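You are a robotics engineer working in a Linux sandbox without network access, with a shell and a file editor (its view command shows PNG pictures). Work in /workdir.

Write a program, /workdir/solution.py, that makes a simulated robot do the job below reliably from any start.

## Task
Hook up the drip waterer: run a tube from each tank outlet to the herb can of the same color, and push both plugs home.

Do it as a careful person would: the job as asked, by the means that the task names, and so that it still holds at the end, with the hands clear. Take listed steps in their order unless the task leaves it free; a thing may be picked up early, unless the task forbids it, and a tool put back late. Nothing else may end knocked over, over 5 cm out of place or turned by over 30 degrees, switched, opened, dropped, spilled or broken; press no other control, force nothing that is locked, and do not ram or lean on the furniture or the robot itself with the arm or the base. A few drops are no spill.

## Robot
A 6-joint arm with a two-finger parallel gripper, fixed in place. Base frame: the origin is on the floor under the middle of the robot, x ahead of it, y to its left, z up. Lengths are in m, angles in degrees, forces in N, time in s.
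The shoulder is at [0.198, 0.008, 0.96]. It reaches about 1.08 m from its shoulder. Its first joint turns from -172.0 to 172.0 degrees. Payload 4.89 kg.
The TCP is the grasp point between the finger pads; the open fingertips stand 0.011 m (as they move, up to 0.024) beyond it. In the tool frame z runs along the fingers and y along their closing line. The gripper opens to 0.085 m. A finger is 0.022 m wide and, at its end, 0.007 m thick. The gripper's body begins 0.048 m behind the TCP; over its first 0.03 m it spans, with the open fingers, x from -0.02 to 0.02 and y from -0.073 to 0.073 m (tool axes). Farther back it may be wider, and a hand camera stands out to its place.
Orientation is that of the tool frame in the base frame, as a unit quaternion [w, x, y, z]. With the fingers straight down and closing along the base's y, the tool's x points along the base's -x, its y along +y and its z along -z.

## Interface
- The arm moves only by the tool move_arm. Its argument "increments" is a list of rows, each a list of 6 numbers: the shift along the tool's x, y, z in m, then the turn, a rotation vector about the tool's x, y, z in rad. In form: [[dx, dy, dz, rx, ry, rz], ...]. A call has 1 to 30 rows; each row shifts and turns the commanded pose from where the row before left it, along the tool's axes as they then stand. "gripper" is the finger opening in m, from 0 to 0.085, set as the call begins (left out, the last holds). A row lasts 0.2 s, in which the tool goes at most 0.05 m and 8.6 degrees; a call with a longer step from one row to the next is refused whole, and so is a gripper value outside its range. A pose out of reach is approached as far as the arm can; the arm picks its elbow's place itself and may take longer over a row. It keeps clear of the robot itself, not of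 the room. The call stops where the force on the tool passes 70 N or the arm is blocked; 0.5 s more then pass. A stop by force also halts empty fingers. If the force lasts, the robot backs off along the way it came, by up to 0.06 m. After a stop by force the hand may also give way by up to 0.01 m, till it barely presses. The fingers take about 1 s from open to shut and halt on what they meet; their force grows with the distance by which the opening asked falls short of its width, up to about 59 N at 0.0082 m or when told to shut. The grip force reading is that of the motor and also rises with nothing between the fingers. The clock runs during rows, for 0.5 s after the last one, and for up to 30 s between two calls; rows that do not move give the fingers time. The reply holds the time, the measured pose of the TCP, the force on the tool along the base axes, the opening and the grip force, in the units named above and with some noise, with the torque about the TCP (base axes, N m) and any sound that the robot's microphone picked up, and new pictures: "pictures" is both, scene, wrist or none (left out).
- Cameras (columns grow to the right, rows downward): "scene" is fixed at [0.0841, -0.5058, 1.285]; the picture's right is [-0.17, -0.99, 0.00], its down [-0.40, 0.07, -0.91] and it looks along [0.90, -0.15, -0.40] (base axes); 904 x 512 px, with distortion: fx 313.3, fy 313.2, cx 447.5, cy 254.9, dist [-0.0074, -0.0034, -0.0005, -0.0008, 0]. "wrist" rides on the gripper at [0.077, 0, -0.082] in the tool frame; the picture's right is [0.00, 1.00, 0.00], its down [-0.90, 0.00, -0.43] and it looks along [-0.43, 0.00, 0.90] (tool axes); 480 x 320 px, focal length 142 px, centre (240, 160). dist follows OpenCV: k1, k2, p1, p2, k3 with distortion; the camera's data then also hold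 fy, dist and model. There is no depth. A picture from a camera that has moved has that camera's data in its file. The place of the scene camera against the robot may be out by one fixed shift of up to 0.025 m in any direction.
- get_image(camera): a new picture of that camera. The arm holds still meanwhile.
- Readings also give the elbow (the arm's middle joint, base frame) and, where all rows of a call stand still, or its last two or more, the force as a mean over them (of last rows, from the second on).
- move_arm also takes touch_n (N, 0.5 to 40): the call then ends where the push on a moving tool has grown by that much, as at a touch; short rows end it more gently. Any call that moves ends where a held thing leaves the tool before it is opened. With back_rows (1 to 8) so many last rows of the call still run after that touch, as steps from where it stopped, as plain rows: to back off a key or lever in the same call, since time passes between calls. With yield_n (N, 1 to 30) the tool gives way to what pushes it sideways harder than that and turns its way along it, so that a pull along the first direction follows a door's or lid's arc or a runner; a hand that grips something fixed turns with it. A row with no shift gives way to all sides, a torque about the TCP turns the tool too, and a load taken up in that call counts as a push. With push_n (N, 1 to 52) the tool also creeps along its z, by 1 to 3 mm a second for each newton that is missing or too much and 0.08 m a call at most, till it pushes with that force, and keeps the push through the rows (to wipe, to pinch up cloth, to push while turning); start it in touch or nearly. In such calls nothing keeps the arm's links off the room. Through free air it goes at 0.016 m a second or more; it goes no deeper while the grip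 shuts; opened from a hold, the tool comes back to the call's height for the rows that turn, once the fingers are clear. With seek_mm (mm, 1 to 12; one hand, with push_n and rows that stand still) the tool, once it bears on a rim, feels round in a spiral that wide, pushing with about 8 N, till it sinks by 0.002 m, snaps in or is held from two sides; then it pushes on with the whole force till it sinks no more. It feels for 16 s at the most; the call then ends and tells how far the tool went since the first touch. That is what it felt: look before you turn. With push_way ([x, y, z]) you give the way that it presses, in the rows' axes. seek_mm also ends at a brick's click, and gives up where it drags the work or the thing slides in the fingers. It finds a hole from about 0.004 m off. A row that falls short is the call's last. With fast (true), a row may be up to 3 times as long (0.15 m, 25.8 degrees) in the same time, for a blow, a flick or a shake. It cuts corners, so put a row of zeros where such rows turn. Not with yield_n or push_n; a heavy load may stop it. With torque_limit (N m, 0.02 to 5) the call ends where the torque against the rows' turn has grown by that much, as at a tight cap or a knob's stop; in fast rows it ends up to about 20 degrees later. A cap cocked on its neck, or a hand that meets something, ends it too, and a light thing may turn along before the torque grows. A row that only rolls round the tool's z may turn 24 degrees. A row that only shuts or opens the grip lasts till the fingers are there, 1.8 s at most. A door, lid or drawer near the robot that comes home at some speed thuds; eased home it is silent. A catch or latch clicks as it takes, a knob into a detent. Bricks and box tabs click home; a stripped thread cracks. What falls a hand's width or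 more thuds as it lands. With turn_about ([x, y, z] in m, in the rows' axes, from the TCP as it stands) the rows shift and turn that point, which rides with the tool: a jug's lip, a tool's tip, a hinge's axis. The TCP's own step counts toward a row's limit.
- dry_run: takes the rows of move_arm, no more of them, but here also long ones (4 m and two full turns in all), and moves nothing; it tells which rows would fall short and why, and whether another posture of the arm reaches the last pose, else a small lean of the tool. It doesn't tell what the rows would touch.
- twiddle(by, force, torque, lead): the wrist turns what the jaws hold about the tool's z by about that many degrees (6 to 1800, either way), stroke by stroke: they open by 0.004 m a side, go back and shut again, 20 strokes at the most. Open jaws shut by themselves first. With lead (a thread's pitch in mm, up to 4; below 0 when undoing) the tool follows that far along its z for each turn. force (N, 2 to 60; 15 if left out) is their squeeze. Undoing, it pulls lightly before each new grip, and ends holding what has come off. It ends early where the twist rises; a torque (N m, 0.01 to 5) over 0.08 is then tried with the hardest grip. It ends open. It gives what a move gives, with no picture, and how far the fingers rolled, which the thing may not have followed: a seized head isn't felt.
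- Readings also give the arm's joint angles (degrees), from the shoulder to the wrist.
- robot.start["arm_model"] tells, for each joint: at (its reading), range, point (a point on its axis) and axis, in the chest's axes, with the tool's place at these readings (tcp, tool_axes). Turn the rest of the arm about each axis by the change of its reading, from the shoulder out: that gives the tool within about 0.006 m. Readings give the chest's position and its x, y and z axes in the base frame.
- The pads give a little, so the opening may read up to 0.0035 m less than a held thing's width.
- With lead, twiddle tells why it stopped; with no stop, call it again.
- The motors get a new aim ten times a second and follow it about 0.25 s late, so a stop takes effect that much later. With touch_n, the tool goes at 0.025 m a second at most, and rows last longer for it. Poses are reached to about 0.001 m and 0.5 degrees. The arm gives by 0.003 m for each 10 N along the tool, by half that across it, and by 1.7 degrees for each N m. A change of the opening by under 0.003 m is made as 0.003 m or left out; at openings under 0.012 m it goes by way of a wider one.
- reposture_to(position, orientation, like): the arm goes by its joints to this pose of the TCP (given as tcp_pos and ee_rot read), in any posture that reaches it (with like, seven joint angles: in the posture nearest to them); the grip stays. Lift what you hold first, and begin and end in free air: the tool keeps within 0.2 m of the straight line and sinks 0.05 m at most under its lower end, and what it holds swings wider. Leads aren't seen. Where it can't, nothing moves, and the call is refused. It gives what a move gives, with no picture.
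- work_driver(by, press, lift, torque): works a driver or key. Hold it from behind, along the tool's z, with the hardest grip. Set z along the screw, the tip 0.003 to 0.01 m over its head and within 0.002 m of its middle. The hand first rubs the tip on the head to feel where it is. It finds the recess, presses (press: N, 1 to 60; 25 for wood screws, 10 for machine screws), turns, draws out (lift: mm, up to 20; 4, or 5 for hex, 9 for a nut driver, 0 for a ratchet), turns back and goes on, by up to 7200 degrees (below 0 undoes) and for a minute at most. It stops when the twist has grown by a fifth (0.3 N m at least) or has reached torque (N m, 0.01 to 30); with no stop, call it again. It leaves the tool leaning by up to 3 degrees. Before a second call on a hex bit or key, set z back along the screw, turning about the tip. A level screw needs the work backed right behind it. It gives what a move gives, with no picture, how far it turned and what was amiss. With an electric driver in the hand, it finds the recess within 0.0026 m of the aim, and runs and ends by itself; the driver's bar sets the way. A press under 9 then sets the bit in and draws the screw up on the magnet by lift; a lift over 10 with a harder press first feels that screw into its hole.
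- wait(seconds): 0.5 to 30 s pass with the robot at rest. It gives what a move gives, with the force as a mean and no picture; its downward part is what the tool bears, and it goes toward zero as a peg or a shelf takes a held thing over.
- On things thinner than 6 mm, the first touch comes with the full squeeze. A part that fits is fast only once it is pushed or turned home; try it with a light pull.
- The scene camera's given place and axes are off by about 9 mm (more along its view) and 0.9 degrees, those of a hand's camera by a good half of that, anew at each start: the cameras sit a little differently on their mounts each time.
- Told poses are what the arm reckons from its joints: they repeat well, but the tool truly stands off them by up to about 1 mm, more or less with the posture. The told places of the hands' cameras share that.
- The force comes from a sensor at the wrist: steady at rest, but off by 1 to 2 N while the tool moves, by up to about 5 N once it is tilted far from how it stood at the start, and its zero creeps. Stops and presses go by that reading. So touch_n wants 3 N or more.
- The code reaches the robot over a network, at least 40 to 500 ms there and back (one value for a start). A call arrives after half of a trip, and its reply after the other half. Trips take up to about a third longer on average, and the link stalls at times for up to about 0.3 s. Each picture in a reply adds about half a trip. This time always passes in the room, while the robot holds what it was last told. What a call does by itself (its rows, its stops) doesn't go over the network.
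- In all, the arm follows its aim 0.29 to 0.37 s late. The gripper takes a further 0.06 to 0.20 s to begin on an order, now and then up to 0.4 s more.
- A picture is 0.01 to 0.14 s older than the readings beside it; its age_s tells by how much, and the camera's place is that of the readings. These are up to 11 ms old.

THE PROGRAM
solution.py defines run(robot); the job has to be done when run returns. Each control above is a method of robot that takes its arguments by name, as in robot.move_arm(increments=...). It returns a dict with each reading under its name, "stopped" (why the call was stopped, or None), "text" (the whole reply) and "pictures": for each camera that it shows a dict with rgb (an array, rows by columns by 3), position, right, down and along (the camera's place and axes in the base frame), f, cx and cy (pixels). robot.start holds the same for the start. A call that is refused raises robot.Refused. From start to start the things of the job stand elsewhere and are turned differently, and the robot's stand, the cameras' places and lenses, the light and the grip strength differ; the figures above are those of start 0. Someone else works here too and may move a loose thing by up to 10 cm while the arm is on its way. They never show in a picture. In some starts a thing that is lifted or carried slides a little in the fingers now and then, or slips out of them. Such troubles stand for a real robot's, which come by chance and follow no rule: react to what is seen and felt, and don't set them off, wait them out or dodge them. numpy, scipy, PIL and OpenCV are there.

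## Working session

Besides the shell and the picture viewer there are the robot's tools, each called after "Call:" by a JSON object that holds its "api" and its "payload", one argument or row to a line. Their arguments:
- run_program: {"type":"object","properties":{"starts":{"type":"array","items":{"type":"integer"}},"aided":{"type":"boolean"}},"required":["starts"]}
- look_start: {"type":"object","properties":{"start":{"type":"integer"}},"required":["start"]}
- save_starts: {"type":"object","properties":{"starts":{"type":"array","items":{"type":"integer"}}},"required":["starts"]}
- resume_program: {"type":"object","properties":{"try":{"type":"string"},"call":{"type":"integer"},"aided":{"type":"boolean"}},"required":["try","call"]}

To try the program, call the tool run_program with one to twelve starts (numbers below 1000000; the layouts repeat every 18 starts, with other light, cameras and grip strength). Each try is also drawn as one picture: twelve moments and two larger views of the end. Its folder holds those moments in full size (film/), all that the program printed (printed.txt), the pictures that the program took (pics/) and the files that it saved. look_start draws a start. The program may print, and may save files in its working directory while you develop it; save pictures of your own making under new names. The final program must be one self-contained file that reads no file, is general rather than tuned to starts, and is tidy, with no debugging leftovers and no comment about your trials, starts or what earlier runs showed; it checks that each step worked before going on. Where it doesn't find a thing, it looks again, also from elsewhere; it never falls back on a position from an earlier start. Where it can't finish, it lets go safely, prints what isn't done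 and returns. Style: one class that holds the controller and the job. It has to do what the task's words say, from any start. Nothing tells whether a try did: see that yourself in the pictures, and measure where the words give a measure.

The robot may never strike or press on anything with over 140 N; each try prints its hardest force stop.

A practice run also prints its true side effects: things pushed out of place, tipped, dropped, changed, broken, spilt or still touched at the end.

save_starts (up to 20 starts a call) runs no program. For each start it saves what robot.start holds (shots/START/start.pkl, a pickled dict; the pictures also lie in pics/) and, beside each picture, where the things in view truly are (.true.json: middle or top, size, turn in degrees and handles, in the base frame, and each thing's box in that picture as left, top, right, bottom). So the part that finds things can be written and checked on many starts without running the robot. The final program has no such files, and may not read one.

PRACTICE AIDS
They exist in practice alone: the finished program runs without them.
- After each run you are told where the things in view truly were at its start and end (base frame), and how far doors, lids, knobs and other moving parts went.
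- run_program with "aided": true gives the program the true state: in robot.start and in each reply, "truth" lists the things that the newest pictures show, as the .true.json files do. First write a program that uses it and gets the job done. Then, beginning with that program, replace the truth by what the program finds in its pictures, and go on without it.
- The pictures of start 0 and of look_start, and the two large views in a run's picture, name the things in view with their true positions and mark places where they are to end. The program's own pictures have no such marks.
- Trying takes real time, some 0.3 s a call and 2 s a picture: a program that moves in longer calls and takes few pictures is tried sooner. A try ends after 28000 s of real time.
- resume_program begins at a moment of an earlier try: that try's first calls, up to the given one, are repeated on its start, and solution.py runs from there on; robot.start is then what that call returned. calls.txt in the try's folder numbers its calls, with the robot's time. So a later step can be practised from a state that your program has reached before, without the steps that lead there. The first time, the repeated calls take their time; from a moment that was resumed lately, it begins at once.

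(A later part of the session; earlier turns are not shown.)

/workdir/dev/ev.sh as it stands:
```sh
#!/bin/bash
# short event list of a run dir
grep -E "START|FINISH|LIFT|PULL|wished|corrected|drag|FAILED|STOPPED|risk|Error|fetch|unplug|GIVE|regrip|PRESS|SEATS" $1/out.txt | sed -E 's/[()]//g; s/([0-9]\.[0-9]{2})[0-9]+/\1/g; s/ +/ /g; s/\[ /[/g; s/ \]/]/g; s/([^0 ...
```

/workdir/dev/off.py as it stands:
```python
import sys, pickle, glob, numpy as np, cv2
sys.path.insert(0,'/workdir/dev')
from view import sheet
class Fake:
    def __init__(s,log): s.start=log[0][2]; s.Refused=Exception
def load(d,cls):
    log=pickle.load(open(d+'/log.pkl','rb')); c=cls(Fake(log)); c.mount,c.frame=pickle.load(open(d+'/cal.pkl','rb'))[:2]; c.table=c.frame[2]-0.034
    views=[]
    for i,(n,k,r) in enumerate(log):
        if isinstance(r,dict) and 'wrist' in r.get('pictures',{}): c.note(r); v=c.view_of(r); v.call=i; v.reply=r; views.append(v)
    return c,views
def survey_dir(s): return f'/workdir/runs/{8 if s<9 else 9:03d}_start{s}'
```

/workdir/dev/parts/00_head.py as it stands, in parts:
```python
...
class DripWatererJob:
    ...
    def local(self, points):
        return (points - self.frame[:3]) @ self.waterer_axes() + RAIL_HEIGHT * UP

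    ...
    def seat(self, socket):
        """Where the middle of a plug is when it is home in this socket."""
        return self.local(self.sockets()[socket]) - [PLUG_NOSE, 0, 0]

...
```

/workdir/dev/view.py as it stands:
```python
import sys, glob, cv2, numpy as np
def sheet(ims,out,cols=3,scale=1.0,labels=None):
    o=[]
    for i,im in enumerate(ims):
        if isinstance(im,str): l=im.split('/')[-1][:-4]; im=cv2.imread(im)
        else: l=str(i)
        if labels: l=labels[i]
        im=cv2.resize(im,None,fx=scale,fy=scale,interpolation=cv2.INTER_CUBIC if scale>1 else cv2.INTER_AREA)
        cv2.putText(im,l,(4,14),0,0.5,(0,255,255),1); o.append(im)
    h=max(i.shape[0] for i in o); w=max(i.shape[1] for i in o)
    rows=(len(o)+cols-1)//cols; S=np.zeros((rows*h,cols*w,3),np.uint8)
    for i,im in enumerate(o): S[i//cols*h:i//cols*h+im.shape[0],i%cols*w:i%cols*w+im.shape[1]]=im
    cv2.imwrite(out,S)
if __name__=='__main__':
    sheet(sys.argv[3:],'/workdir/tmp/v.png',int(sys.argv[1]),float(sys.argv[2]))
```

Call:
{"api": "run_program", "payload": {
  "starts": [18,22,25,30,32,35,19,28,31,34,20,21],
  "aided": true
}}

```text
start 18: the program ran to its end; ended at 1276 s after 474 calls; force stops 0; side effects: none; picture: runs/025_start18/film.png
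truly, at the start (base frame, m): drip tube middle [0.51, 0.044, 0.743]; tube plug middle [0.615, 0.024, 0.747], turned -111.0 degrees; tube plug middle [0.601, -0.014, 0.747], turned -111.0 degrees; drip tube middle [0.534, -0.17, 0.743]; tube plug middle [0.626, -0.115, 0.747], turned -70.0 degrees; tube plug middle [0.64, -0.153, 0.747], turned -70.0 degrees; drip tube middle [0.466, -0.236, 0.743]; tube plug middle [0.569, -0.206, 0.747], turned -84.0 degrees; tube plug middle [0.573, -0.246, 0.747], turned -84.0 degrees; drip tube middle [0.555, -0.298, 0.745]; tube plug middle [0.642, -0.234, 0.747], turned -62.0 degrees; tube plug middle [0.658, -0.27, 0.747], turned -64.0 degrees; drip tube middle [0.549, -0.368, 0.744]; tube plug middle [0.652, -0.375, 0.747], turned -107.0 degrees; tube plug middle [0.65, -0.414, 0.747], turned -105.0 degrees; drip tube middle [0.449, -0.514, 0.743]
truly, at the end (base frame, m): drip tube middle [0.653, -0.191, 0.842]; tube plug middle [0.769, -0.241, 0.898], turned -91.0 degrees; tube plug middle [0.67, -0.113, 0.774], turned -89.0 degrees; drip tube middle [0.652, -0.113, 0.837]; tube plug middle [0.77, -0.113, 0.898], turned -90.0 degrees; tube plug middle [0.67, -0.177, 0.774], turned -90.0 degrees; drip tube middle [0.658, -0.341, 0.827]; tube plug middle [0.67, -0.241, 0.774], turned -90.0 degrees; tube plug middle [0.77, -0.369, 0.898], turned -90.0 degrees; drip tube middle [0.662, -0.451, 0.836]; tube plug middle [0.769, -0.497, 0.898], turned -91.0 degrees; tube plug middle [0.669, -0.369, 0.774], turned -89.0 degrees; drip tube middle [0.641, -0.225, 0.845]; tube plug middle [0.67, -0.305, 0.774], turned -91.0 degrees; tube plug middle [0.77, -0.177, 0.898], turned -91.0 degrees; drip tube middle [0.642, -0.35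, 0.84]
All tubes are hooked up.

start 22: the program ran to its end; ended at 1378 s after 549 calls; force stops 0; side effects: none; picture: runs/025_start22/film.png
truly, at the start (base frame, m): drip tube middle [0.673, 0.21, 0.743]; tube plug middle [0.779, 0.196, 0.747], turned -108.0 degrees; tube plug middle [0.767, 0.158, 0.747], turned -108.0 degrees; drip tube middle [0.586, -0.007, 0.743]; tube plug middle [0.676, 0.051, 0.747], turned -68.0 degrees; tube plug middle [0.691, 0.014, 0.747], turned -68.0 degrees; drip tube middle [0.55, -0.111, 0.743]; tube plug middle [0.634, -0.044, 0.747], turned -63.0 degrees; tube plug middle [0.653, -0.08, 0.747], turned -63.0 degrees; drip tube middle [0.532, -0.196, 0.744]; tube plug middle [0.619, -0.134, 0.747], turned -64.0 degrees; tube plug middle [0.63, -0.157, 0.748], turned -58.0 degrees; drip tube middle [0.567, -0.221, 0.744]; tube plug middle [0.674, -0.218, 0.747], turned -99.0 degrees; tube plug middle [0.669, -0.254, 0.747], turned -98.0 degrees; drip tube middle [0.564, -0.349, 0.745]
truly, at the end (base frame, m): drip tube middle [0.701, -0.04, 0.845]; tube plug middle [0.82, -0.091, 0.898], turned -91.0 degrees; tube plug middle [0.72, 0.037, 0.774], turned -89.0 degrees; drip tube middle [0.702, 0.036, 0.839]; tube plug middle [0.82, 0.037, 0.898], turned -90.0 degrees; tube plug middle [0.72, -0.027, 0.774], turned -90.0 degrees; drip tube middle [0.707, -0.191, 0.834]; tube plug middle [0.72, -0.091, 0.774], turned -90.0 degrees; tube plug middle [0.819, -0.219, 0.898], turned -90.0 degrees; drip tube middle [0.686, -0.304, 0.855]; tube plug middle [0.72, -0.347, 0.774], turned -91.0 degrees; tube plug middle [0.82, -0.283, 0.898], turned -91.0 degrees; drip tube middle [0.687, -0.065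, 0.839]; tube plug middle [0.72, -0.155, 0.774], turned 90.0 degrees; tube plug middle [0.82, -0.027, 0.898], turned 90.0 degrees; drip tube middle [0.698, -0.289, 0.848]
All tubes are hooked up.

start 25: the program ran to its end; ended at 2032 s after 772 calls; force stops 7, the hardest at 119 N; side effects: none; picture: runs/025_start25/film.png
truly, at the start (base frame, m): drip tube middle [0.528, -0.038, 0.743]; tube plug middle [0.627, -0.079, 0.747], turned -124.0 degrees; tube plug middle [0.605, -0.113, 0.747], turned -124.0 degrees; drip tube middle [0.539, -0.203, 0.743]; tube plug middle [0.643, -0.175, 0.747], turned -85.0 degrees; tube plug middle [0.646, -0.215, 0.747], turned -85.0 degrees; drip tube middle [0.484, -0.294, 0.743]; tube plug middle [0.573, -0.234, 0.747], turned -67.0 degrees; tube plug middle [0.589, -0.271, 0.747], turned -67.0 degrees; drip tube middle [0.474, -0.38, 0.744]; tube plug middle [0.568, -0.333, 0.747], turned -74.0 degrees; tube plug middle [0.58, -0.362, 0.748], turned -71.0 degrees; drip tube middle [0.519, -0.415, 0.744]; tube plug middle [0.628, -0.435, 0.747], turned -108.0 degrees; tube plug middle [0.605, -0.474, 0.747], turned -111.0 degrees; drip tube middle [0.542, -0.56, 0.743]
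truly, at the end (base frame, m): drip tube middle [0.653, -0.161, 0.836]; tube plug middle [0.77, -0.163, 0.898], turned -90.0 degrees; tube plug middle [0.67, -0.227, 0.774], turned -90.0 degrees; drip tube middle [0.505, -0.164, 0.755]; tube plug middle [0.52, -0.009, 0.749], turned 5.0 degrees; tube plug middle [0.613, -0.257, 0.748], turned 84.0 degrees; drip tube middle [0.665, -0.374, 0.832]; tube plug middle [0.77, -0.419, 0.898], turned -91.0 degrees; tube plug middle [0.67, -0.291, 0.774], turned -89.0 degrees; drip tube middle [0.643, -0.24, 0.845]; tube plug middle [0.77, -0.291, 0.898], turned -90.0 degrees; tube plug middle [0.669, -0.163, 0.774], turned -89.0 degrees; drip tube middle [0.646, -0.276, 0.842]; tube plug middle [0.67, -0.355, 0.774], turned -91.0 degrees; tube plug middle [0.77, -0.227, 0.898], turned -90.0 degrees; drip tube middle [0.656, -0.409, 0.844]
t()
    ~~~~~~~~~~~~~~~^^
  File "solution.py", line 1558, in checkpoint
    if len(self.robot.log) > getattr(self, 'max_calls', 760): raise RuntimeError('too many calls')
                                                              ^^^^^^^^^^^^^^^^^^^^^^^^^^^^^^^^^^^^
RuntimeError: too many calls

start 30: the program ran to its end; ended at 2058 s after 713 calls; force stops 0; side effects: none; picture: runs/025_start30/film.png
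truly, at the start (base frame, m): drip tube middle [0.284, 0.442, 0.744]; tube plug middle [0.37, 0.511, 0.747], turned -61.0 degrees; tube plug middle [0.393, 0.451, 0.748], turned -75.0 degrees; drip tube middle [0.381, 0.458, 0.743]; tube plug middle [0.452, 0.534, 0.747], turned -58.0 degrees; tube plug middle [0.486, 0.499, 0.747], turned -59.0 degrees; drip tube middle [0.485, 0.353, 0.746]; tube plug middle [0.526, 0.451, 0.747], turned 160.0 degrees; tube plug middle [0.545, 0.433, 0.749], turned 135.0 degrees; drip tube middle [0.51, 0.353, 0.749]; tube plug middle [0.595, 0.406, 0.748], turned 131.0 degrees; tube plug middle [0.614, 0.374, 0.747], turned 95.0 degrees; drip tube middle [0.61, 0.186, 0.743]; tube plug middle [0.657, 0.282, 0.747], turned -37.0 degrees; tube plug middle [0.689, 0.26, 0.747], turned -38.0 degrees; drip tube middle [0.594, 0.122, 0.745]
truly, at the end (base frame, m): drip tube middle [0.557, 0.413, 0.832]; tube plug middle [0.518, 0.5, 0.774], turned -45.0 degrees; tube plug middle [0.679, 0.48, 0.898], turned -46.0 degrees; drip tube middle [0.505, 0.486, 0.839]; tube plug middle [0.589, 0.57, 0.898], turned -45.0 degrees; tube plug middle [0.563, 0.454, 0.774], turned -46.0 degrees; drip tube middle [0.59, 0.413, 0.834]; tube plug middle [0.654, 0.364, 0.774], turned -46.0 degrees; tube plug middle [0.634, 0.525, 0.898], turned -44.0 degrees; drip tube middle [0.684, 0.331, 0.834]; tube plug middle [0.725, 0.435, 0.898], turned 136.0 degrees; tube plug middle [0.744, 0.274, 0.774], turned 134.0 degrees; drip tube middle [0.653, 0.341, 0.84]; tube plug middle [0.77, 0.389, 0.898], turned -43.0 degrees; tube plug middle [0.609, 0.409, 0.774], turned -45.0 degrees; drip tube middle [0.743, 0.244, 0.84]
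All tubes are hooked up.

start 32: the program ran to its end; ended at 2106 s after 788 calls; force stops 3, the hardest at 114 N; side effects: none; picture: runs/025_start32/film.png
truly, at the start (base frame, m): drip tube middle [0.732, -0.471, 0.743]; tube plug middle [0.787, -0.56, 0.747], turned -162.0 degrees; tube plug middle [0.751, -0.579, 0.747], turned -161.0 degrees; drip tube middle [0.667, -0.44, 0.744]; tube plug middle [0.682, -0.543, 0.747], turned 179.0 degrees; tube plug middle [0.661, -0.547, 0.747], turned -175.0 degrees; drip tube middle [0.531, -0.37, 0.745]; tube plug middle [0.577, -0.467, 0.747], turned -170.0 degrees; tube plug middle [0.526, -0.48, 0.747], turned -170.0 degrees; drip tube middle [0.5, -0.363, 0.745]; tube plug middle [0.464, -0.464, 0.748], turned 148.0 degrees; tube plug middle [0.431, -0.444, 0.747], turned 150.0 degrees; drip tube middle [0.351, -0.357, 0.743]; tube plug middle [0.386, -0.459, 0.747], turned -172.0 degrees; tube plug middle [0.346, -0.465, 0.747], turned -172.0 degrees; drip tube middle [0.154, -0.516, 0.743]
truly, at the end (base frame, m): drip tube middle [0.732, -0.471, 0.743]; tube plug middle [0.787, -0.56, 0.748], turned -162.0 degrees; tube plug middle [0.751, -0.579, 0.748], turned -161.0 degrees; drip tube middle [0.672, -0.441, 0.744]; tube plug middle [0.681, -0.544, 0.748], turned 177.0 degrees; tube plug middle [0.662, -0.548, 0.748], turned -179.0 degrees; drip tube middle [0.425, -0.542, 0.841]; tube plug middle [0.381, -0.67, 0.898], turned -180.0 degrees; tube plug middle [0.509, -0.57, 0.774], turned -179.0 degrees; drip tube middle [0.39, -0.525, 0.806]; tube plug middle [0.445, -0.569, 0.773], turned -179.0 degrees; tube plug middle [0.485, -0.539, 0.752], turned -151.0 degrees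; drip tube middle [0.3, -0.548, 0.837]; tube plug middle [0.381, -0.57, 0.774], turned -179.0 degrees; tube plug middle [0.317, -0.67, 0.898], turned -179.0 degrees; drip tube middle [0.397, -0.563, 0.835]
t()
    ~~~~~~~~~~~~~~~^^
  File "solution.py", line 1558, in checkpoint
    if len(self.robot.log) > getattr(self, 'max_calls', 760): raise RuntimeError('too many calls')
                                                              ^^^^^^^^^^^^^^^^^^^^^^^^^^^^^^^^^^^^
RuntimeError: too many calls

start 35: the program ran to its end; ended at 1509 s after 546 calls; force stops 0; side effects: none; picture: runs/025_start35/film.png
truly, at the start (base frame, m): drip tube middle [0.561, -0.236, 0.743]; tube plug middle [0.667, -0.251, 0.747], turned -109.0 degrees; tube plug middle [0.654, -0.289, 0.747], turned -109.0 degrees; drip tube middle [0.472, -0.281, 0.743]; tube plug middle [0.548, -0.357, 0.747], turned -146.0 degrees; tube plug middle [0.515, -0.38, 0.747], turned -146.0 degrees; drip tube middle [0.358, -0.31, 0.744]; tube plug middle [0.436, -0.381, 0.747], turned -142.0 degrees; tube plug middle [0.414, -0.401, 0.747], turned -140.0 degrees; drip tube middle [0.382, -0.377, 0.744]; tube plug middle [0.471, -0.438, 0.747], turned -134.0 degrees; tube plug middle [0.456, -0.448, 0.747], turned -123.0 degrees; drip tube middle [0.342, -0.426, 0.745]; tube plug middle [0.395, -0.521, 0.747], turned -159.0 degrees; tube plug middle [0.36, -0.528, 0.747], turned -158.0 degrees; drip tube middle [0.167, -0.714, 0.743]
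truly, at the end (base frame, m): drip tube middle [0.559, -0.363, 0.836]; tube plug middle [0.641, -0.447, 0.898], turned -135.0 degrees; tube plug middle [0.525, -0.422, 0.774], turned -135.0 degrees; drip tube middle [0.493, -0.415, 0.843]; tube plug middle [0.551, -0.538, 0.898], turned -134.0 degrees; tube plug middle [0.57, -0.377, 0.774], turned -135.0 degrees; drip tube middle [0.497, -0.432, 0.834]; tube plug middle [0.596, -0.492, 0.898], turned -135.0 degrees; tube plug middle [0.435, -0.512, 0.774], turned -135.0 degrees; drip tube middle [0.395, -0.505, 0.829]; tube plug middle [0.48, -0.467, 0.774], turned -134.0 degrees; tube plug middle [0.461, -0.628, 0.898], turned -137.0 degrees; drip tube middle [0.31, -0.598, 0.84]; tube plug middle [0.369, -0.719, 0.898], turned -133.0 degrees; tube plug middle [0.389, -0.558, 0.774], turned -134.0 degrees; drip tube middle [0.316, -0.603, 0.851]
All tubes are hooked up.

start 19: the program ran to its end; ended at 1782 s after 762 calls; force stops 1, the hardest at 81 N; side effects: dr tube6 is still touched; picture: runs/025_start19/film.png
truly, at the start (base frame, m): drip tube middle [0.377, -0.319, 0.744]; tube plug middle [0.435, -0.407, 0.748], turned -157.0 degrees; tube plug middle [0.407, -0.422, 0.747], turned -154.0 degrees; drip tube middle [0.442, -0.399, 0.743]; tube plug middle [0.521, -0.471, 0.747], turned -144.0 degrees; tube plug middle [0.49, -0.496, 0.747], turned -143.0 degrees; drip tube middle [0.227, -0.53, 0.743]; tube plug middle [0.333, -0.537, 0.747], turned -99.0 degrees; tube plug middle [0.326, -0.576, 0.747], turned -99.0 degrees; drip tube middle [0.147, -0.563, 0.746]; tube plug middle [0.253, -0.589, 0.747], turned 82.0 degrees; tube plug middle [0.237, -0.603,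 0.749], turned 56.0 degrees; drip tube middle [0.109, -0.607, 0.743]; tube plug middle [0.211, -0.632, 0.747], turned -119.0 degrees; tube plug middle [0.191, -0.685, 0.747], turned -124.0 degrees; drip tube middle [0.046, -0.586, 0.744]
truly, at the end (base frame, m): drip tube middle [0.409, -0.518, 0.81]; tube plug middle [0.5, -0.588, 0.898], turned -137.0 degrees; tube plug middle [0.384, -0.563, 0.774], turned -135.0 degrees; drip tube middle [0.366, -0.562, 0.839]; tube plug middle [0.429, -0.518, 0.774], turned -135.0 degrees; tube plug middle [0.409, -0.678, 0.898], turned -136.0 degrees; drip tube middle [0.274, -0.657, 0.839]; tube plug middle [0.319, -0.77, 0.898], turned -136.0 degrees; tube plug middle [0.339, -0.609, 0.774], turned -134.0 degrees; drip tube middle [0.244, -0.658, 0.831]; tube plug middle [0.203, -0.744, 0.774], turned 44.0 degrees; tube plug middle [0.364, -0.724, 0.898], turned 45.0 degrees; drip tube middle [0.067, -0.667, 0.756]; tube plug middle [0.158, -0.789, 0.774], turned 44.0 degrees; tube plug middle [0.132, -0.534, 0.748], turned 132.0 degrees; drip tube middle [0.332, -0.577, 0.841]
t()
    ~~~~~~~~~~~~~~~^^
  File "solution.py", line 1558, in checkpoint
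    if len(self.robot.log) > getattr(self, 'max_calls', 760): raise RuntimeError('too many calls')
                                                              ^^^^^^^^^^^^^^^^^^^^^^^^^^^^^^^^^^^^
RuntimeError: too many calls

start 28: the program ran to its end; ended at 1365 s after 576 calls; force stops 0; side effects: none; picture: runs/025_start28/film.png
truly, at the start (base frame, m): drip tube middle [0.535, 0.448, 0.743]; tube plug middle [0.636, 0.483, 0.747], turned -81.0 degrees; tube plug middle [0.642, 0.444, 0.747], turned -81.0 degrees; drip tube middle [0.528, 0.373, 0.743]; tube plug middle [0.631, 0.404, 0.747], turned -84.0 degrees; tube plug middle [0.635, 0.364, 0.747], turned -84.0 degrees; drip tube middle [0.547, 0.264, 0.744]; tube plug middle [0.638, 0.323, 0.748], turned -68.0 degrees; tube plug middle [0.654, 0.281, 0.748], turned -68.0 degrees; drip tube middle [0.588, 0.254, 0.745]; tube plug middle [0.696, 0.232, 0.747], turned -113.0 degrees; tube plug middle [0.668, 0.18, 0.747], turned -122.0 degrees; drip tube middle [0.556, 0.169, 0.743]; tube plug middle [0.654, 0.126, 0.747], turned -125.0 degrees; tube plug middle [0.631, 0.093, 0.747], turned -125.0 degrees; drip tube middle [0.527, -0.015, 0.743]
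truly, at the end (base frame, m): drip tube middle [0.692, 0.305, 0.843]; tube plug middle [0.82, 0.259, 0.899], turned -91.0 degrees; tube plug middle [0.72, 0.387, 0.774], turned -89.0 degrees; drip tube middle [0.7, 0.388, 0.838]; tube plug middle [0.82, 0.387, 0.898], turned -90.0 degrees; tube plug middle [0.72, 0.323, 0.774], turned -90.0 degrees; drip tube middle [0.708, 0.297, 0.828]; tube plug middle [0.82, 0.323, 0.898], turned -90.0 degrees; tube plug middle [0.72, 0.195, 0.774], turned -90.0 degrees; drip tube middle [0.702, 0.181, 0.843]; tube plug middle [0.82, 0.131, 0.898], turned -90.0 degrees; tube plug middle [0.72, 0.259, 0.774], turned -90.0 degrees; drip tube middle [0.694, 0.04, 0.833]; tube plug middle [0.82, 0.003, 0.897], turned -92.0 degrees; tube plug middle [0.72, 0.131, 0.774], turned -89.0 degrees; drip tube middle [0.713, 0.15, 0.83]
All tubes are hooked up.

start 31: the program ran to its end; ended at 1355 s after 481 calls; force stops 0; side effects: none; picture: runs/025_start31/film.png
truly, at the start (base frame, m): drip tube middle [0.142, 0.361, 0.743]; tube plug middle [0.094, 0.457, 0.747], turned 16.0 degrees; tube plug middle [0.132, 0.468, 0.747], turned 16.0 degrees; drip tube middle [0.144, 0.492, 0.743]; tube plug middle [0.073, 0.576, 0.747], turned 13.0 degrees; tube plug middle [0.112, 0.585, 0.747], turned 13.0 degrees; drip tube middle [0.237, 0.578, 0.743]; tube plug middle [0.145, 0.634, 0.747], turned 48.0 degrees; tube plug middle [0.172, 0.664, 0.747], turned 48.0 degrees; drip tube middle [0.34, 0.582, 0.743]; tube plug middle [0.26, 0.654, 0.747], turned 38.0 degrees; tube plug middle [0.292, 0.678, 0.747], turned 38.0 degrees; drip tube middle [0.438, 0.68, 0.743]; tube plug middle [0.334, 0.706, 0.747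], turned 66.0 degrees; tube plug middle [0.35, 0.742, 0.747], turned 66.0 degrees; drip tube middle [0.355, 0.71, 0.744]
truly, at the end (base frame, m): drip tube middle [0.079, 0.577, 0.841]; tube plug middle [-0.005, 0.66, 0.898], turned 45.0 degrees; tube plug middle [0.111, 0.634, 0.774], turned 44.0 degrees; drip tube middle [0.225, 0.734, 0.827]; tube plug middle [0.176, 0.84, 0.898], turned 44.0 degrees; tube plug middle [0.157, 0.68, 0.774], turned 46.0 degrees; drip tube middle [0.137, 0.647, 0.831]; tube plug middle [0.04, 0.705, 0.898], turned 45.0 degrees; tube plug middle [0.202, 0.725, 0.774], turned 45.0 degrees; drip tube middle [0.155, 0.629, 0.829]; tube plug middle [0.066, 0.589, 0.774], turned 46.0 degrees; tube plug middle [0.087, 0.749, 0.897], turned 45.0 degrees; drip tube middle [0.319, 0.792, 0.839]; tube plug middle [0.221, 0.885, 0.898], turned 43.0 degrees; tube plug middle [0.337, 0.86, 0.774], turned 45.0 degrees; drip tube middle [0.26, 0.745, 0.85]
All tubes are hooked up.

start 34: the program ran to its end; ended at 1256 s after 500 calls; force stops 0; side effects: none; picture: runs/025_start34/film.png
truly, at the start (base frame, m): drip tube middle [0.284, 0.628, 0.743]; tube plug middle [0.385, 0.663, 0.747], turned -82.0 degrees; tube plug middle [0.391, 0.623, 0.747], turned -82.0 degrees; drip tube middle [0.295, 0.43, 0.743]; tube plug middle [0.37, 0.507, 0.747], turned -55.0 degrees; tube plug middle [0.393, 0.474, 0.747], turned -55.0 degrees; drip tube middle [0.383, 0.433, 0.744]; tube plug middle [0.47, 0.499, 0.747], turned -68.0 degrees; tube plug middle [0.485, 0.462, 0.747], turned -68.0 degrees; drip tube middle [0.439, 0.331, 0.744]; tube plug middle [0.517, 0.4, 0.747], turned -58.0 degrees; tube plug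 middle [0.529, 0.388, 0.748], turned -51.0 degrees; drip tube middle [0.511, 0.339, 0.743]; tube plug middle [0.613, 0.385, 0.747], turned -75.0 degrees; tube plug middle [0.615, 0.336, 0.747], turned -76.0 degrees; drip tube middle [0.59, 0.2, 0.743]
truly, at the end (base frame, m): drip tube middle [0.486, 0.492, 0.841]; tube plug middle [0.609, 0.55, 0.898], turned -45.0 degrees; tube plug middle [0.447, 0.569, 0.774], turned -44.0 degrees; drip tube middle [0.434, 0.557, 0.839]; tube plug middle [0.518, 0.641, 0.898], turned -45.0 degrees; tube plug middle [0.493, 0.525, 0.774], turned -45.0 degrees; drip tube middle [0.592, 0.417, 0.833]; tube plug middle [0.699, 0.46, 0.898], turned -46.0 degrees; tube plug middle [0.538, 0.48, 0.774], turned -44.0 degrees; drip tube middle [0.587, 0.389, 0.826]; tube plug middle [0.654, 0.505, 0.898], turned -45.0 degrees; tube plug middle [0.673, 0.344, 0.774], turned -45.0 degrees; drip tube middle [0.652, 0.315, 0.84]; tube plug middle [0.744, 0.415, 0.898], turned -45.0 degrees; tube plug middle [0.719, 0.299, 0.774], turned -45.0 degrees; drip tube middle [0.505, 0.472, 0.844]
All tubes are hooked up.

start 20: the program ran to its end; ended at 1334 s after 496 calls; force stops 0; side effects: none; picture: runs/025_start20/film.png
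truly, at the start (base frame, m): drip tube middle [0.735, -0.123, 0.742]; tube plug middle [0.787, -0.217, 0.747], turned -162.0 degrees; tube plug middle [0.749, -0.229, 0.747], turned -162.0 degrees; drip tube middle [0.55, -0.234, 0.743]; tube plug middle [0.655, -0.254, 0.747], turned -111.0 degrees; tube plug middle [0.641, -0.291, 0.747], turned -111.0 degrees; drip tube middle [0.356, -0.27, 0.743]; tube plug middle [0.447, -0.326, 0.748], turned -132.0 degrees; tube plug middle [0.421, -0.356, 0.747], turned -132.0 degrees; drip tube middle [0.455, -0.324, 0.743]; tube plug middle [0.52, -0.41, 0.747], turned -153.0 degrees; tube plug middle [0.484, -0.428, 0.747], turned -153.0 degrees; drip tube middle [0.321, -0.401, 0.743]; tube plug middle [0.411, -0.459, 0.747], turned -134.0 degrees; tube plug middle [0.383, -0.488, 0.747], turned -134.0 degrees; drip tube middle [0.273, -0.501, 0.743]
truly, at the end (base frame, m): drip tube middle [0.646, -0.288, 0.824]; tube plug middle [0.712, -0.376, 0.898], turned -135.0 degrees; tube plug middle [0.596, -0.351, 0.774], turned -136.0 degrees; drip tube middle [0.567, -0.361, 0.835]; tube plug middle [0.667, -0.422, 0.898], turned -135.0 degrees; tube plug middle [0.505, -0.442, 0.774], turned -135.0 degrees; drip tube middle [0.478, -0.437, 0.838]; tube plug middle [0.531, -0.558, 0.898], turned -135.0 degrees; tube plug middle [0.551, -0.396, 0.774], turned -135.0 degrees; drip tube middle [0.383, -0.525, 0.842]; tube plug middle [0.441, -0.648, 0.898], turned -135.0 degrees; tube plug middle [0.46, -0.487, 0.774], turned -134.0 degrees; drip tube middle [0.554, -0.346, 0.831]; tube plug middle [0.641, -0.306, 0.774], turned -135.0 degrees; tube plug middle [0.622, -0.467, 0.898], turned -135.0 degrees; drip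 tube middle [0.466, -0.469, 0.833]
All tubes are hooked up.

start 21: the program ran to its end; ended at 1042 s after 430 calls; force stops 0; side effects: none; picture: runs/025_start21/film.png
truly, at the start (base frame, m): drip tube middle [0.572, -0.274, 0.743]; tube plug middle [0.642, -0.355, 0.747], turned -150.0 degrees; tube plug middle [0.608, -0.375, 0.747], turned -150.0 degrees; drip tube middle [0.47, -0.283, 0.743]; tube plug middle [0.53, -0.372, 0.747], turned -156.0 degrees; tube plug middle [0.493, -0.388, 0.747], turned -156.0 degrees; drip tube middle [0.426, -0.414, 0.743]; tube plug middle [0.52, -0.464, 0.747], turned -128.0 degrees; tube plug middle [0.496, -0.496, 0.747], turned -128.0 degrees; drip tube middle [0.359, -0.457, 0.743]; tube plug middle [0.436, -0.532, 0.747], turned -145.0 degrees; tube plug middle [0.404, -0.555, 0.747], turned -145.0 degrees; drip tube middle [0.29, -0.492, 0.743]; tube plug middle [0.339, -0.588, 0.747], turned -164.0 degrees; tube plug middle [0.3, -0.599, 0.747], turned -164.0 degrees; drip tube middle [0.164, -0.605, 0.743]
truly, at the end (base frame, m): drip tube middle [0.494, -0.485, 0.842]; tube plug middle [0.551, -0.609, 0.898], turned -135.0 degrees; tube plug middle [0.57, -0.447, 0.774], turned -134.0 degrees; drip tube middle [0.558, -0.433, 0.837]; tube plug middle [0.641, -0.518, 0.898], turned -135.0 degrees; tube plug middle [0.526, -0.492, 0.774], turned -135.0 degrees; drip tube middle [0.416, -0.589, 0.836]; tube plug middle [0.48, -0.538, 0.774], turned -134.0 degrees; drip tube middle [0.314, -0.652, 0.842]; tube plug middle [0.415, -0.744, 0.898], turned -134.0 degrees; tube plug middle [0.299, -0.719, 0.774], turned -135.0 degrees; drip tube middle [0.47, -0.506, 0.844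]; tube plug middle [0.435, -0.583, 0.774], turned -135.0 degrees; tube plug middle [0.596, -0.563, 0.898], turned -134.0 degrees; drip tube middle [0.308, -0.689, 0.837]; tube plug middle [0.39, -0.628, 0.774], turned -134.0 degrees
All tubes are hooked up.
```

```bash
cd /workdir && mkdir -p keep/parts_v5 && cp dev/parts/* keep/parts_v5/; cat > dev/judge.py <<'E'
import sys; sys.path.insert(0,'/workdir/dev')
from off import *; from job import *
OUT={0:9,1:7,2:11,3:8,4:13,5:10,6:12}
for d in sys.argv[1:]:
    log=pickle.load(open(d+'/log.pkl','rb')); j=DripWatererJob(Fake(log)); j.mount,j.frame=pickle.load(open(d+'/cal.pkl','rb'))[:2]
    if j.frame is None: print(d,'no frame'); continue
    seats=np.array([j.seat(k) for k in range(14)]); pairs={}
    for n,k,r in [x for x in log if x[2].get('pictures')][-5:]:
        T=r.get('truth',[])
        for i,t in enumerate(T[:-2]):
            if t['name']=='drip tube' and T[i+1]['name']==T[i+2]['name']=='tube plug':
                P=[j.local(np.array(T[i+x]['centre'])) for x in (1,2)]; s=[int(np.argmin(np.linalg.norm(seats-p,axis=1))) for p in P]
                e=[np.linalg.norm(seats[a]-p) for a,p in zip(s,P)]
                if max(e)<0.01: pairs[min(s)]=(max(s),max(e))
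    bad=[c for c in pairs if OUT.get(c)!=pairs[c][0] or pairs[c][1]>0.003]
    hard=[(i,r['stopped'][-90:][:0]+r['stopped'].split('limit at ')[1].split(' ')[0]) for i,(n,k,r) in enumerate(log) if 'passed its limit' in str(r.get('stopped'))]
    heard=[(i,r['heard']) for i,(n,k,r) in enumerate(log) if r.get('heard') and r['heard']!='snap']
    left=[i for i,(n,k,r) in enumerate(log) if r.get('stopped') and not any(w in r['stopped'] for w in ('sank','passed its limit','changed by as much'))]
    print(d[5:],'calls',len(log),'pairs seen',len(pairs),'bad',bad,'hard',hard,'heard',heard,'other',[(i,log[i][2]['stopped'][15:55]) for i in left])
E
python3 dev/judge.py runs/025_*; for s in 25 32 19; do echo "== $s"; dev/ev.sh runs/025_start$s 62 75; done
```

```text
025_start18 calls 475 pairs seen 5 bad [] hard [] heard [] other []
025_start19 calls 763 pairs seen 4 bad [0, 2] hard [(204, '81')] heard [(233, 'pop')] other [(99, '4: the held thing left the tool; the com')]
025_start20 calls 497 pairs seen 5 bad [] hard [] heard [] other []
025_start21 calls 431 pairs seen 5 bad [0, 1, 2, 6, 3] hard [] heard [] other []
025_start22 calls 550 pairs seen 5 bad [0, 2, 6, 3] hard [] heard [] other []
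025_start25 calls 773 pairs seen 4 bad [] hard [(410, '118'), (411, '82'), (412, '119'), (413, '99'), (414, '100'), (415, '108'), (426, '74')] heard [(426, 'pop, thud'), (532, 'pop')] other []
025_start28 calls 577 pairs seen 5 bad [] hard [] heard [] other []
025_start30 calls 714 pairs seen 5 bad [5] hard [] heard [] other []
025_start31 calls 482 pairs seen 5 bad [] hard [] heard [] other []
025_start32 calls 789 pairs seen 2 bad [] hard [(689, '98'), (690, '81'), (691, '114')] heard [(496, 'pop'), (691, 'pop'), (692, 'thud')] other []
025_start34 calls 501 pairs seen 5 bad [] hard [] heard [] other []
025_start35 calls 547 pairs seen 5 bad [] hard [] heard [] other []
== 25
[21] S 2 1.45 | [46] F 2 [-.09 -.12] .00 | [49] STOPPED [-.09 -.12 .01 -.62 .31 0.] [-.6 0. 1.9] stopped  | [71] S 1 3.65 | [100] F 1 [-.05 -.25] .00 | [122] regrip .01 | [140] S 3 4.13 under 1 | [185] F 3 [-.07 .12] .00 under 1 | [185] LIFT [-.12 -.02] .15 .15 to [-.11 -.3 .26 0. -.78 0.] -1 | [205] F 3 [-.07 .11] .00 | [232] S 0 1.97 | [262] F 0 [-.10 -.34] .00 | [289] wished [-.03 -.16] 2.91 inf best [-.03 .17] 6.03 | [289] drag [-.03 -.16] -25.26 [-.08 .01] 20.0 1.49 | [305] S 4 .51 | [350] F 4 [-.15 -.08] .00 | [372] regrip .01 | [390] wished [-.06 .28] 4.24 7.01 best [-.03 .20] 7.95 | [390] drag [-.06 .28] 30.0 [0. 0.] -80.0 1.67 | [395] STOPPED [-.09 .15 .02 -.19 0. 0.] [2.8 0. -.3] stopped i | [400] STOPPED [-.09 .15 .03 -.19 0. 0.] [6.2 1.6 -4.6] stopped | [402] STOPPED [-.07 .15 .05 -.19 0. 0.] [4.6 .6 -4.6] stopped  | [404] STOPPED [-.06 .15 .07 -.19 0. 0.] [5.1 1.3 -6.2] stopped | [405] STOPPED [-.05 .15 .09 -.19 0. 0.] [3.1 1.1 -6.] stopped  | [406] STOPPED [-.05 .15 .08 -.19 0. 0.] [4. -.1 -4.9] stopped  | [407] STOPPED [-.04 .15 .10 -.19 0. 0.] [2.9 .8 -6.1] stopped  | [408] STOPPED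 [-.04 .15 .09 -.19 0. 0.] [4. -.7 -4.9] stopped  | [409] STOPPED [-.03 .15 .10 -.19 0. 0.] [2. .8 -7.4] stopped i | [410] STOPPED [-.07 .15 .09 -.19 0. 0.] [19.7 -6.8 -11.1] stop | [411] STOPPED [-.08 .16 .08 -.19 0. 0.] [20.6 -7.4 -7.6] stopp | [412] STOPPED [-.09 .16 .07 -.19 0. 0.] [19.3 -4.2 -7.2] stopp | [413] STOPPED [-.09 .16 .06 -.19 0. 0.] [22.9 -5.7 -5.9] stopp | [414] STOPPED [-.10 .17 .06 -.19 0. 0.] [29.2 -5.9 -9.3] stopp | [415] STOPPED [-.10 .17 .06 -.19 0. 0.] [28.2 -6.7 -7.3] stopp | [416] STOPPED [-.09 .16 .06 -.19 0. 0.] [11.2 -1.3 -3.3] stopp | [417] STOPPED [-.07 .16 .07 -.19 0. 0.] [6.8 1.2 -5.7] stopped | [418] STOPPED [-.08 .16 .07 -.19 0. 0.] [5.3 1.2 -4.] stopped  | [419] STOPPED [-.06 .16 .08 -.19 0. 0.] [3.5 1.2 -5.4] stopped | [420] STOPPED [-.06 .16 .08 -.19 0. 0.] [3.8 .5 -4.1] stopped  | [421] STOPPED [-.05 .16 .09 -.19 0. 0.] [2.6 1.4 -5.1] stopped | [422] STOPPED [-.05 .16 .09 -.19 0. 0.] [3.8 .5 -4.1] stopped  | [423] STOPPED [-.04 .16 .10 -.19 0. 0.] [2.3 1.5 -6.6] stopped | [424] STOPPED [-.05 .16 .10 -.19 0. 0.] [3.1 .6 -5.7] stopped  | [425] STOPPED [-.03 .16 .11 -.19 0. 0.] [2.5 1.3 -7.5] stopped | [426] STOPPED [-.08 .16 .10 -.19 0. 0.] [-.7 -.1 2.1] stopped  | [444] S 5 5.83 | [473] SEATS [1.23 .82 -1.02 .61 .27 -.61 3.21 1.46 1.46 .58 in | [507] F 4 None None | [524] F 4 None None | [524] unplug 4 | [544] STOPPED [-.16 -.31 .01 -1.57 0. 0.] [0. .9 1.3] stopped  | [563] F 5 [-.05 .20] .46 | [563] risk 8.01 | [563] drag -.02 [-.05 .20] 50.67 [0. 0.] 20.0 .01 | [589] F 5 [-.10 .25] .30 | [589] risk .0 | [589] drag -.01 [-.10 .25] 83.90 [0. 0.] 38.0 1.94 | [592] STOPPED [-.10 .22 .01 1.51 0. 0.] [-.5 .7 1.7] stopped i | [594] FAILED to take the tube | [611] F 5 [-.10 .25] .16 under 1 | [611] LIFT [-.07 .21] .15 .27 to [-.18 .28 .26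 -1.57 -.78 0.]  | [640] F 5 [-.09 .22] .00 | [677] PULL [-.14 -.31] .0 .19 | [708] PULL [-.15 -.31] .0 .28 | [729] PULL [-.26 -.00] .0 .32 | [752] S 6 2.85 | [772] Traceback most recent call last: | File "solution.py", l | 
== 32
[31] S 5 1.36 | [69] F 5 [-.07 .24] .00 | [107] wished [.03 .24] .21 inf best [-.11 .09] 3.36 | [107] drag [.03 .24] -15.88 [-.05 .02] -50.0 1.76 | [135] S 6 .15 | [174] F 6 [-.08 .29] .00 | [211] S 4 3.37 | [266] F 4 [-.02 .03] .00 under 1 | [266] LIFT [-.11 -.02] .12 4.33 to [-.15 .17 .26 -1.04 -.78 0. | [312] F 4 [-.02 .03] .00 | [312] risk inf | [312] drag [-.02 .03] -2.34 [0. -0.] -20.0 .01 | [338] F 4 [-.05 -.03] .00 | [360] regrip .01 | [387] PULL [-.15 .16] .0 .21 | [418] S 3 .38 | [472] F 3 None None | [489] F 3 None None | [489] unplug 3 | [509] STOPPED [-.16 .37 .01 1.57 0. 0.] [-.5 -.6 -.7] stopped  | [528] wished [-.05 .10] .41 9.40 best [-.15 .37] 7.63 | [528] drag [-.05 .10] -12.24 [0. -0.] -28.0 .58 | [554] S 3 .13 | [594] F 3 [-.16 .25] .00 | [602] corrected [-.00 0. -.00] 28.0 | [631] wished [-.14 -.18] .48 7.01 best [-.14 -.18] 7.50 | [631] drag .00 [-.14 -.18] -62.66 [-.01 .02] -28.0 4.57 | [657] S 2 .37 | [679] STOPPED [-.04 -.06 .06 0. .31 0.] [1.6 -4.1 -1.3] stoppe | [681] STOPPED [-.03 -.06 .08 0. .31 0.] [.7 -4.2 -5.9] stopped | [682] STOPPED [-.01 -.06 .09 0. .31 0.] [.4 -2.8 -5.9] stopped | [683] STOPPED [-.02 -.06 .09 0. .31 0.] [2.2 -4.7 -4.9] stoppe | [684] STOPPED [-.00 -.06 .10 0. .31 0.] [.6 -2.6 -6.5] stopped | [685] STOPPED [-.01 -.06 .1 0. .31 0.] [2. -3.9 -4.6] stopped  | [686] STOPPED [-.00 -.06 .10 0. .31 0.] [.8 -2.4 -6.8] stopped | [687] STOPPED [-.01 -.06 .10 0. .31 0.] [2.8 -4.5 -5.8] stoppe | [688] STOPPED [.00 -.06 .11 0. .31 0.] [1. -1.7 -7.] stopped i | [689] STOPPED [-.04 -.07 .09 0. .31 0.] [9. -16.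 -9.5] stopped | [690] STOPPED [-.06 -.08 .08 0. .31 0.] [7.9 -18.3 -7.] stoppe | [691] STOPPED [-.07 -.09 .07 0. .31 0.] [3.2 -12.5 -3.3] stopp | [695] F 2 [-.25 -.18] .00 | [736] regrip .01 | [754] SEATS [-.54 1.23 -.41 -.61 -.41 inf 0. -.59 1.47 0.] [.9 | [788] F 3 None None | [788] risk inf | [788] Traceback most recent call last: | File "solution.py", l | 
== 19
[21] S 2 1.87 | [51] F 2 [-.03 -.12] .00 | [79] S 1 2.80 | [82] STOPPED [-.09 -.24 .01 .31 .31 0.] [.4 -1.6 2.8] stopped  | [99] STOPPED [-.03 -.12 .04 0. .31 0.] [.7 -1.3 .3] stopped in | [100] FAILED to plug in 1 .0 | [108] PULL [-.08 -.27] .0 2.09 | [111] STOPPED [-.08 -.26 .01 -.79 0. 0.] [-.1 .5 1.5] stopped  | [115] STOPPED [-.21 -.24 .29 -.79 0. 0.] [.5 -2. -2.] stopped  | [117] STOPPED [-.21 -.21 .30 -.79 0. 0.] [.7 -.9 -1.2] stopped | [119] STOPPED [-.21 -.25 .29 -.79 0. 0.] [1. -1.5 -1.9] stoppe | [123] STOPPED [-.13 -.25 .01 -.79 0. 0.] [.5 .7 3.6] stopped i | [161] PULL [-.13 -.26] .0 1.5 | [164] STOPPED [-.13 -.26 .01 0. 0. 0.] [0. -.1 .4] stopped in  | [168] STOPPED [-.21 -.24 .28 0. 0. 0.] [.8 -2.4 -2.7] stopped  | [170] STOPPED [-.21 -.21 .29 0. 0. 0.] [1.1 -1.1 -1.7] stopped | [172] STOPPED [-.21 -.25 .28 0. 0. 0.] [.8 -2. -1.9] stopped i | [176] STOPPED [-.13 -.25 .01 0. 0. 0.] [.3 .3 2.4] stopped in  | [196] S 1 2.98 | [203] corrected [-.00 0. .00] 26.0 | [204] STOPPED [-.04 -.13 .03 0. .31 0.] [-7.2 11. 2.9] stopped | [222] regrip .01 | [234] corrected [.00 0. .00] 26.0 | [257] SEATS [.61 -.68 0.] [.87 .90 .92] | [257] PRESS again 1 .00 | [274] PRESS again 11 .0 | [292] PRESS again 2 -.00 | [316] F 1 [-.08 -.16] .00 | [345] S 0 2.90 | [374] F 0 [-.05 -.25] .00 | [399] S 3 6.19 | [406] corrected [-0. 0. -.00] 26.0 | [427] F 3 [-.16 .17] .01 | [464] S 4 5.51 | [502] F 4 [-.16 .21] .00 | [525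] regrip .01 | [552] wished [-.03 -.00] 5.00 inf best [-.03 .10] 19.54 | [552] drag .00 [-.03 -.03] -37.87 [0. -0.] -38.0 .79 | [558] FAILED to take the tube | [576] wished [-.03 -.00] 4.94 inf best [-.03 .11] 19.58 | [576] drag .00 [-.03 -.03] -36.0 [0. -0.] -38.0 .79 | [602] S 5 7.09 | [640] F 5 [-.12 -.00] .00 | [662] corrected [.00 0. .00] 18.0 | [677] regrip .01 | [720] PULL [-.03 .10] .08 4.07 | [741] S 6 1.32 | [762] Traceback most recent call last: | File "solution.py", l | 
```

```bash
cd /workdir && python3 - <<'E'
import sys; sys.path.insert(0,'/workdir/dev')
from off import *; from job import *
for s in (21,22,30,19,18):
    d=f'runs/025_start{s}'
    log=pickle.load(open(d+'/log.pkl','rb')); j=DripWatererJob(Fake(log)); j.mount,j.frame=pickle.load(open(d+'/cal.pkl','rb'))[:2]
    seats=np.array([j.seat(k) for k in range(14)])
    r=[x for x in log if x[2].get('pictures')][-1][2]
    o=[]
    for t in r['truth']:
        if t['name']=='tube plug':
            p=j.local(np.array(t['centre'])); k=np.argmin(np.linalg.norm(seats-p,axis=1)); o.append(f"{k}:{np.round((p-seats[k])*1e3,0).astype(int).tolist()}".replace(' ',''))
        else: o.append('|')
    print(s,*o); print('   ',[l[:150] for l in open(d+'/out.txt') if 'adjust' in l][-1].strip())
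print(r['truth'][0])
E
awk '{n=substr($1,2,length($1)-2)+0; if(n>=79&&n<=100) print}' runs/025_start19/out.txt | cut -c1-150
```

```text
21 | 9:[2,-3,1] 0:[1,-2,1] | 7:[1,-3,1] 1:[2,-3,1] | 11:[2,-3,1] 2:[2,-2,1] | 12:[2,-3,1] 6:[2,-2,1] | 3:[2,-3,1] 8:[1,-3,1] |
    [13] adjust [10, 10, 4, 4, 11, 11, 4, 4, 5, 4] 0.1241 [ 4.704 -3.046 -6.21   1.38  -4.93  -2.849] [ 0.44  -0.592  0.773 -0.787  0.064  0.1    0.124]
22 | 9:[3,1,1] 0:[3,1,1] | 7:[3,1,1] 1:[3,1,1] | 2:[3,1,1] 11:[2,1,1] | 6:[3,1,1] 12:[3,1,1] | 3:[3,1,1] 8:[3,1,1] |
    [13] adjust [12, 10, 7, 3, 11, 12, 2, 4, 5, 5] 0.1407 [ -1.142  -1.808 -13.084   1.706   5.625   2.062] [ 0.728 -0.154  0.773 -0.002  0.064  0.1    0.
30 | 0:[2,0,0] 9:[2,0,1] | 7:[2,1,1] 1:[2,1,0] | 3:[3,1,0] 8:[2,0,1] | 10:[3,1,1] 5:[3,0,0] | 11:[2,1,1] 2:[2,1,0] |
    [13] adjust [10, 9, 4, 3, 10, 10, 2, 5, 4, 4] 0.1218 [ 5.378  6.579 -6.502 -0.598 -5.664  8.465] [0.66  0.371 0.774 0.784 0.064 0.1   0.124]
19 | 7:[3,1,0] 1:[3,1,0] | 0:[3,2,0] 9:[2,1,0] | 11:[3,2,0] 2:[3,2,0] | 5:[2,1,0] 10:[3,1,0] | 6:[-17,1,-1] 3:[-195,30,-26] |
    [13] adjust [10, 10, 5, 4, 12, 12, 2, 5, 4, 4] 0.1022 [  4.453   4.368   1.204 -10.706   1.85    1.083] [ 0.301 -0.659  0.774 -0.785  0.064  0.1    0.
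18 | 9:[0,2,0] 0:[0,2,0] | 7:[1,2,0] 1:[0,2,0] | 2:[0,2,0] 11:[0,2,0] | 13:[-1,2,0] 4:[-1,2,0] | 3:[0,2,0] 8:[1,2,0] |
    [13] adjust [10, 10, 4, 5, 9, 10, 4, 3, 5, 4] 0.1308 [ 4.3   -1.239  1.921  1.36  -0.719  2.631] [ 0.681 -0.303  0.774  0.001  0.064  0.1    0.124]
{'name': 'drip tube', 'centre': [0.653, -0.191, 0.842], 'corners': [[0.649, -0.113, 0.774], [0.615, -0.137, 0.791], [0.728, -0.24, 0.893], [0.748, -0.241, 0.897]], 'top_z': 0.897}
[79] look 12 costs [ 8. 10. 12. 11. 14. 13.] doubt [0.  0.  0.  0.2 0.2 0. ] top [0.008 0.006 0.007 0.007 0.011 0.006] under [((-0.28), (-0.29)), ((0.
[79] START 1 2.8061 under 0
[79] pick [-0.094 -0.245] 0.0075 [18. 18.  0.] 0.026 1.74
[82] STOPPED [-0.095 -0.245  0.01   0.314  0.314  0.   ] [ 0.4 -1.6  2.8] stopped in row 5: the force on the tool changed by as much a
[83]  gap 0.0148 [ 1.43 -0.4   2.39]
[86]  before 1 0.0148 0.899 -2.0 -1.6
[91]   seek  [-7.796 -1.788  5.301] [0.0042, -0.0009, 0.0044]
[91]   push 6.9712 -7.7965 [-6.971 -1.475 -0.77 ] None 0.0144
[92]   push 13.9514 -5.675 [-13.951   0.296   2.18 ] None 0.0144
[93]   push 22.9665 -5.1094 [-22.966  -0.608   2.46 ] None 0.0144
[94]   push 31.1411 -3.766 [-31.141   0.222   3.   ] None 0.0144
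[95]   push 42.3556 -3.3418 [-42.356  -0.181   2.67 ] None 0.0144
[99] STOPPED [-0.031 -0.129  0.041  0.     0.314  0.   ] [ 0.7 -1.3  0.3] stopped in row 4: the held thing left the tool; the commande
[100]  before 1 0.0 0.3046 -40.0 -8.8
[100] FAILED to plug in 1 0.0
```

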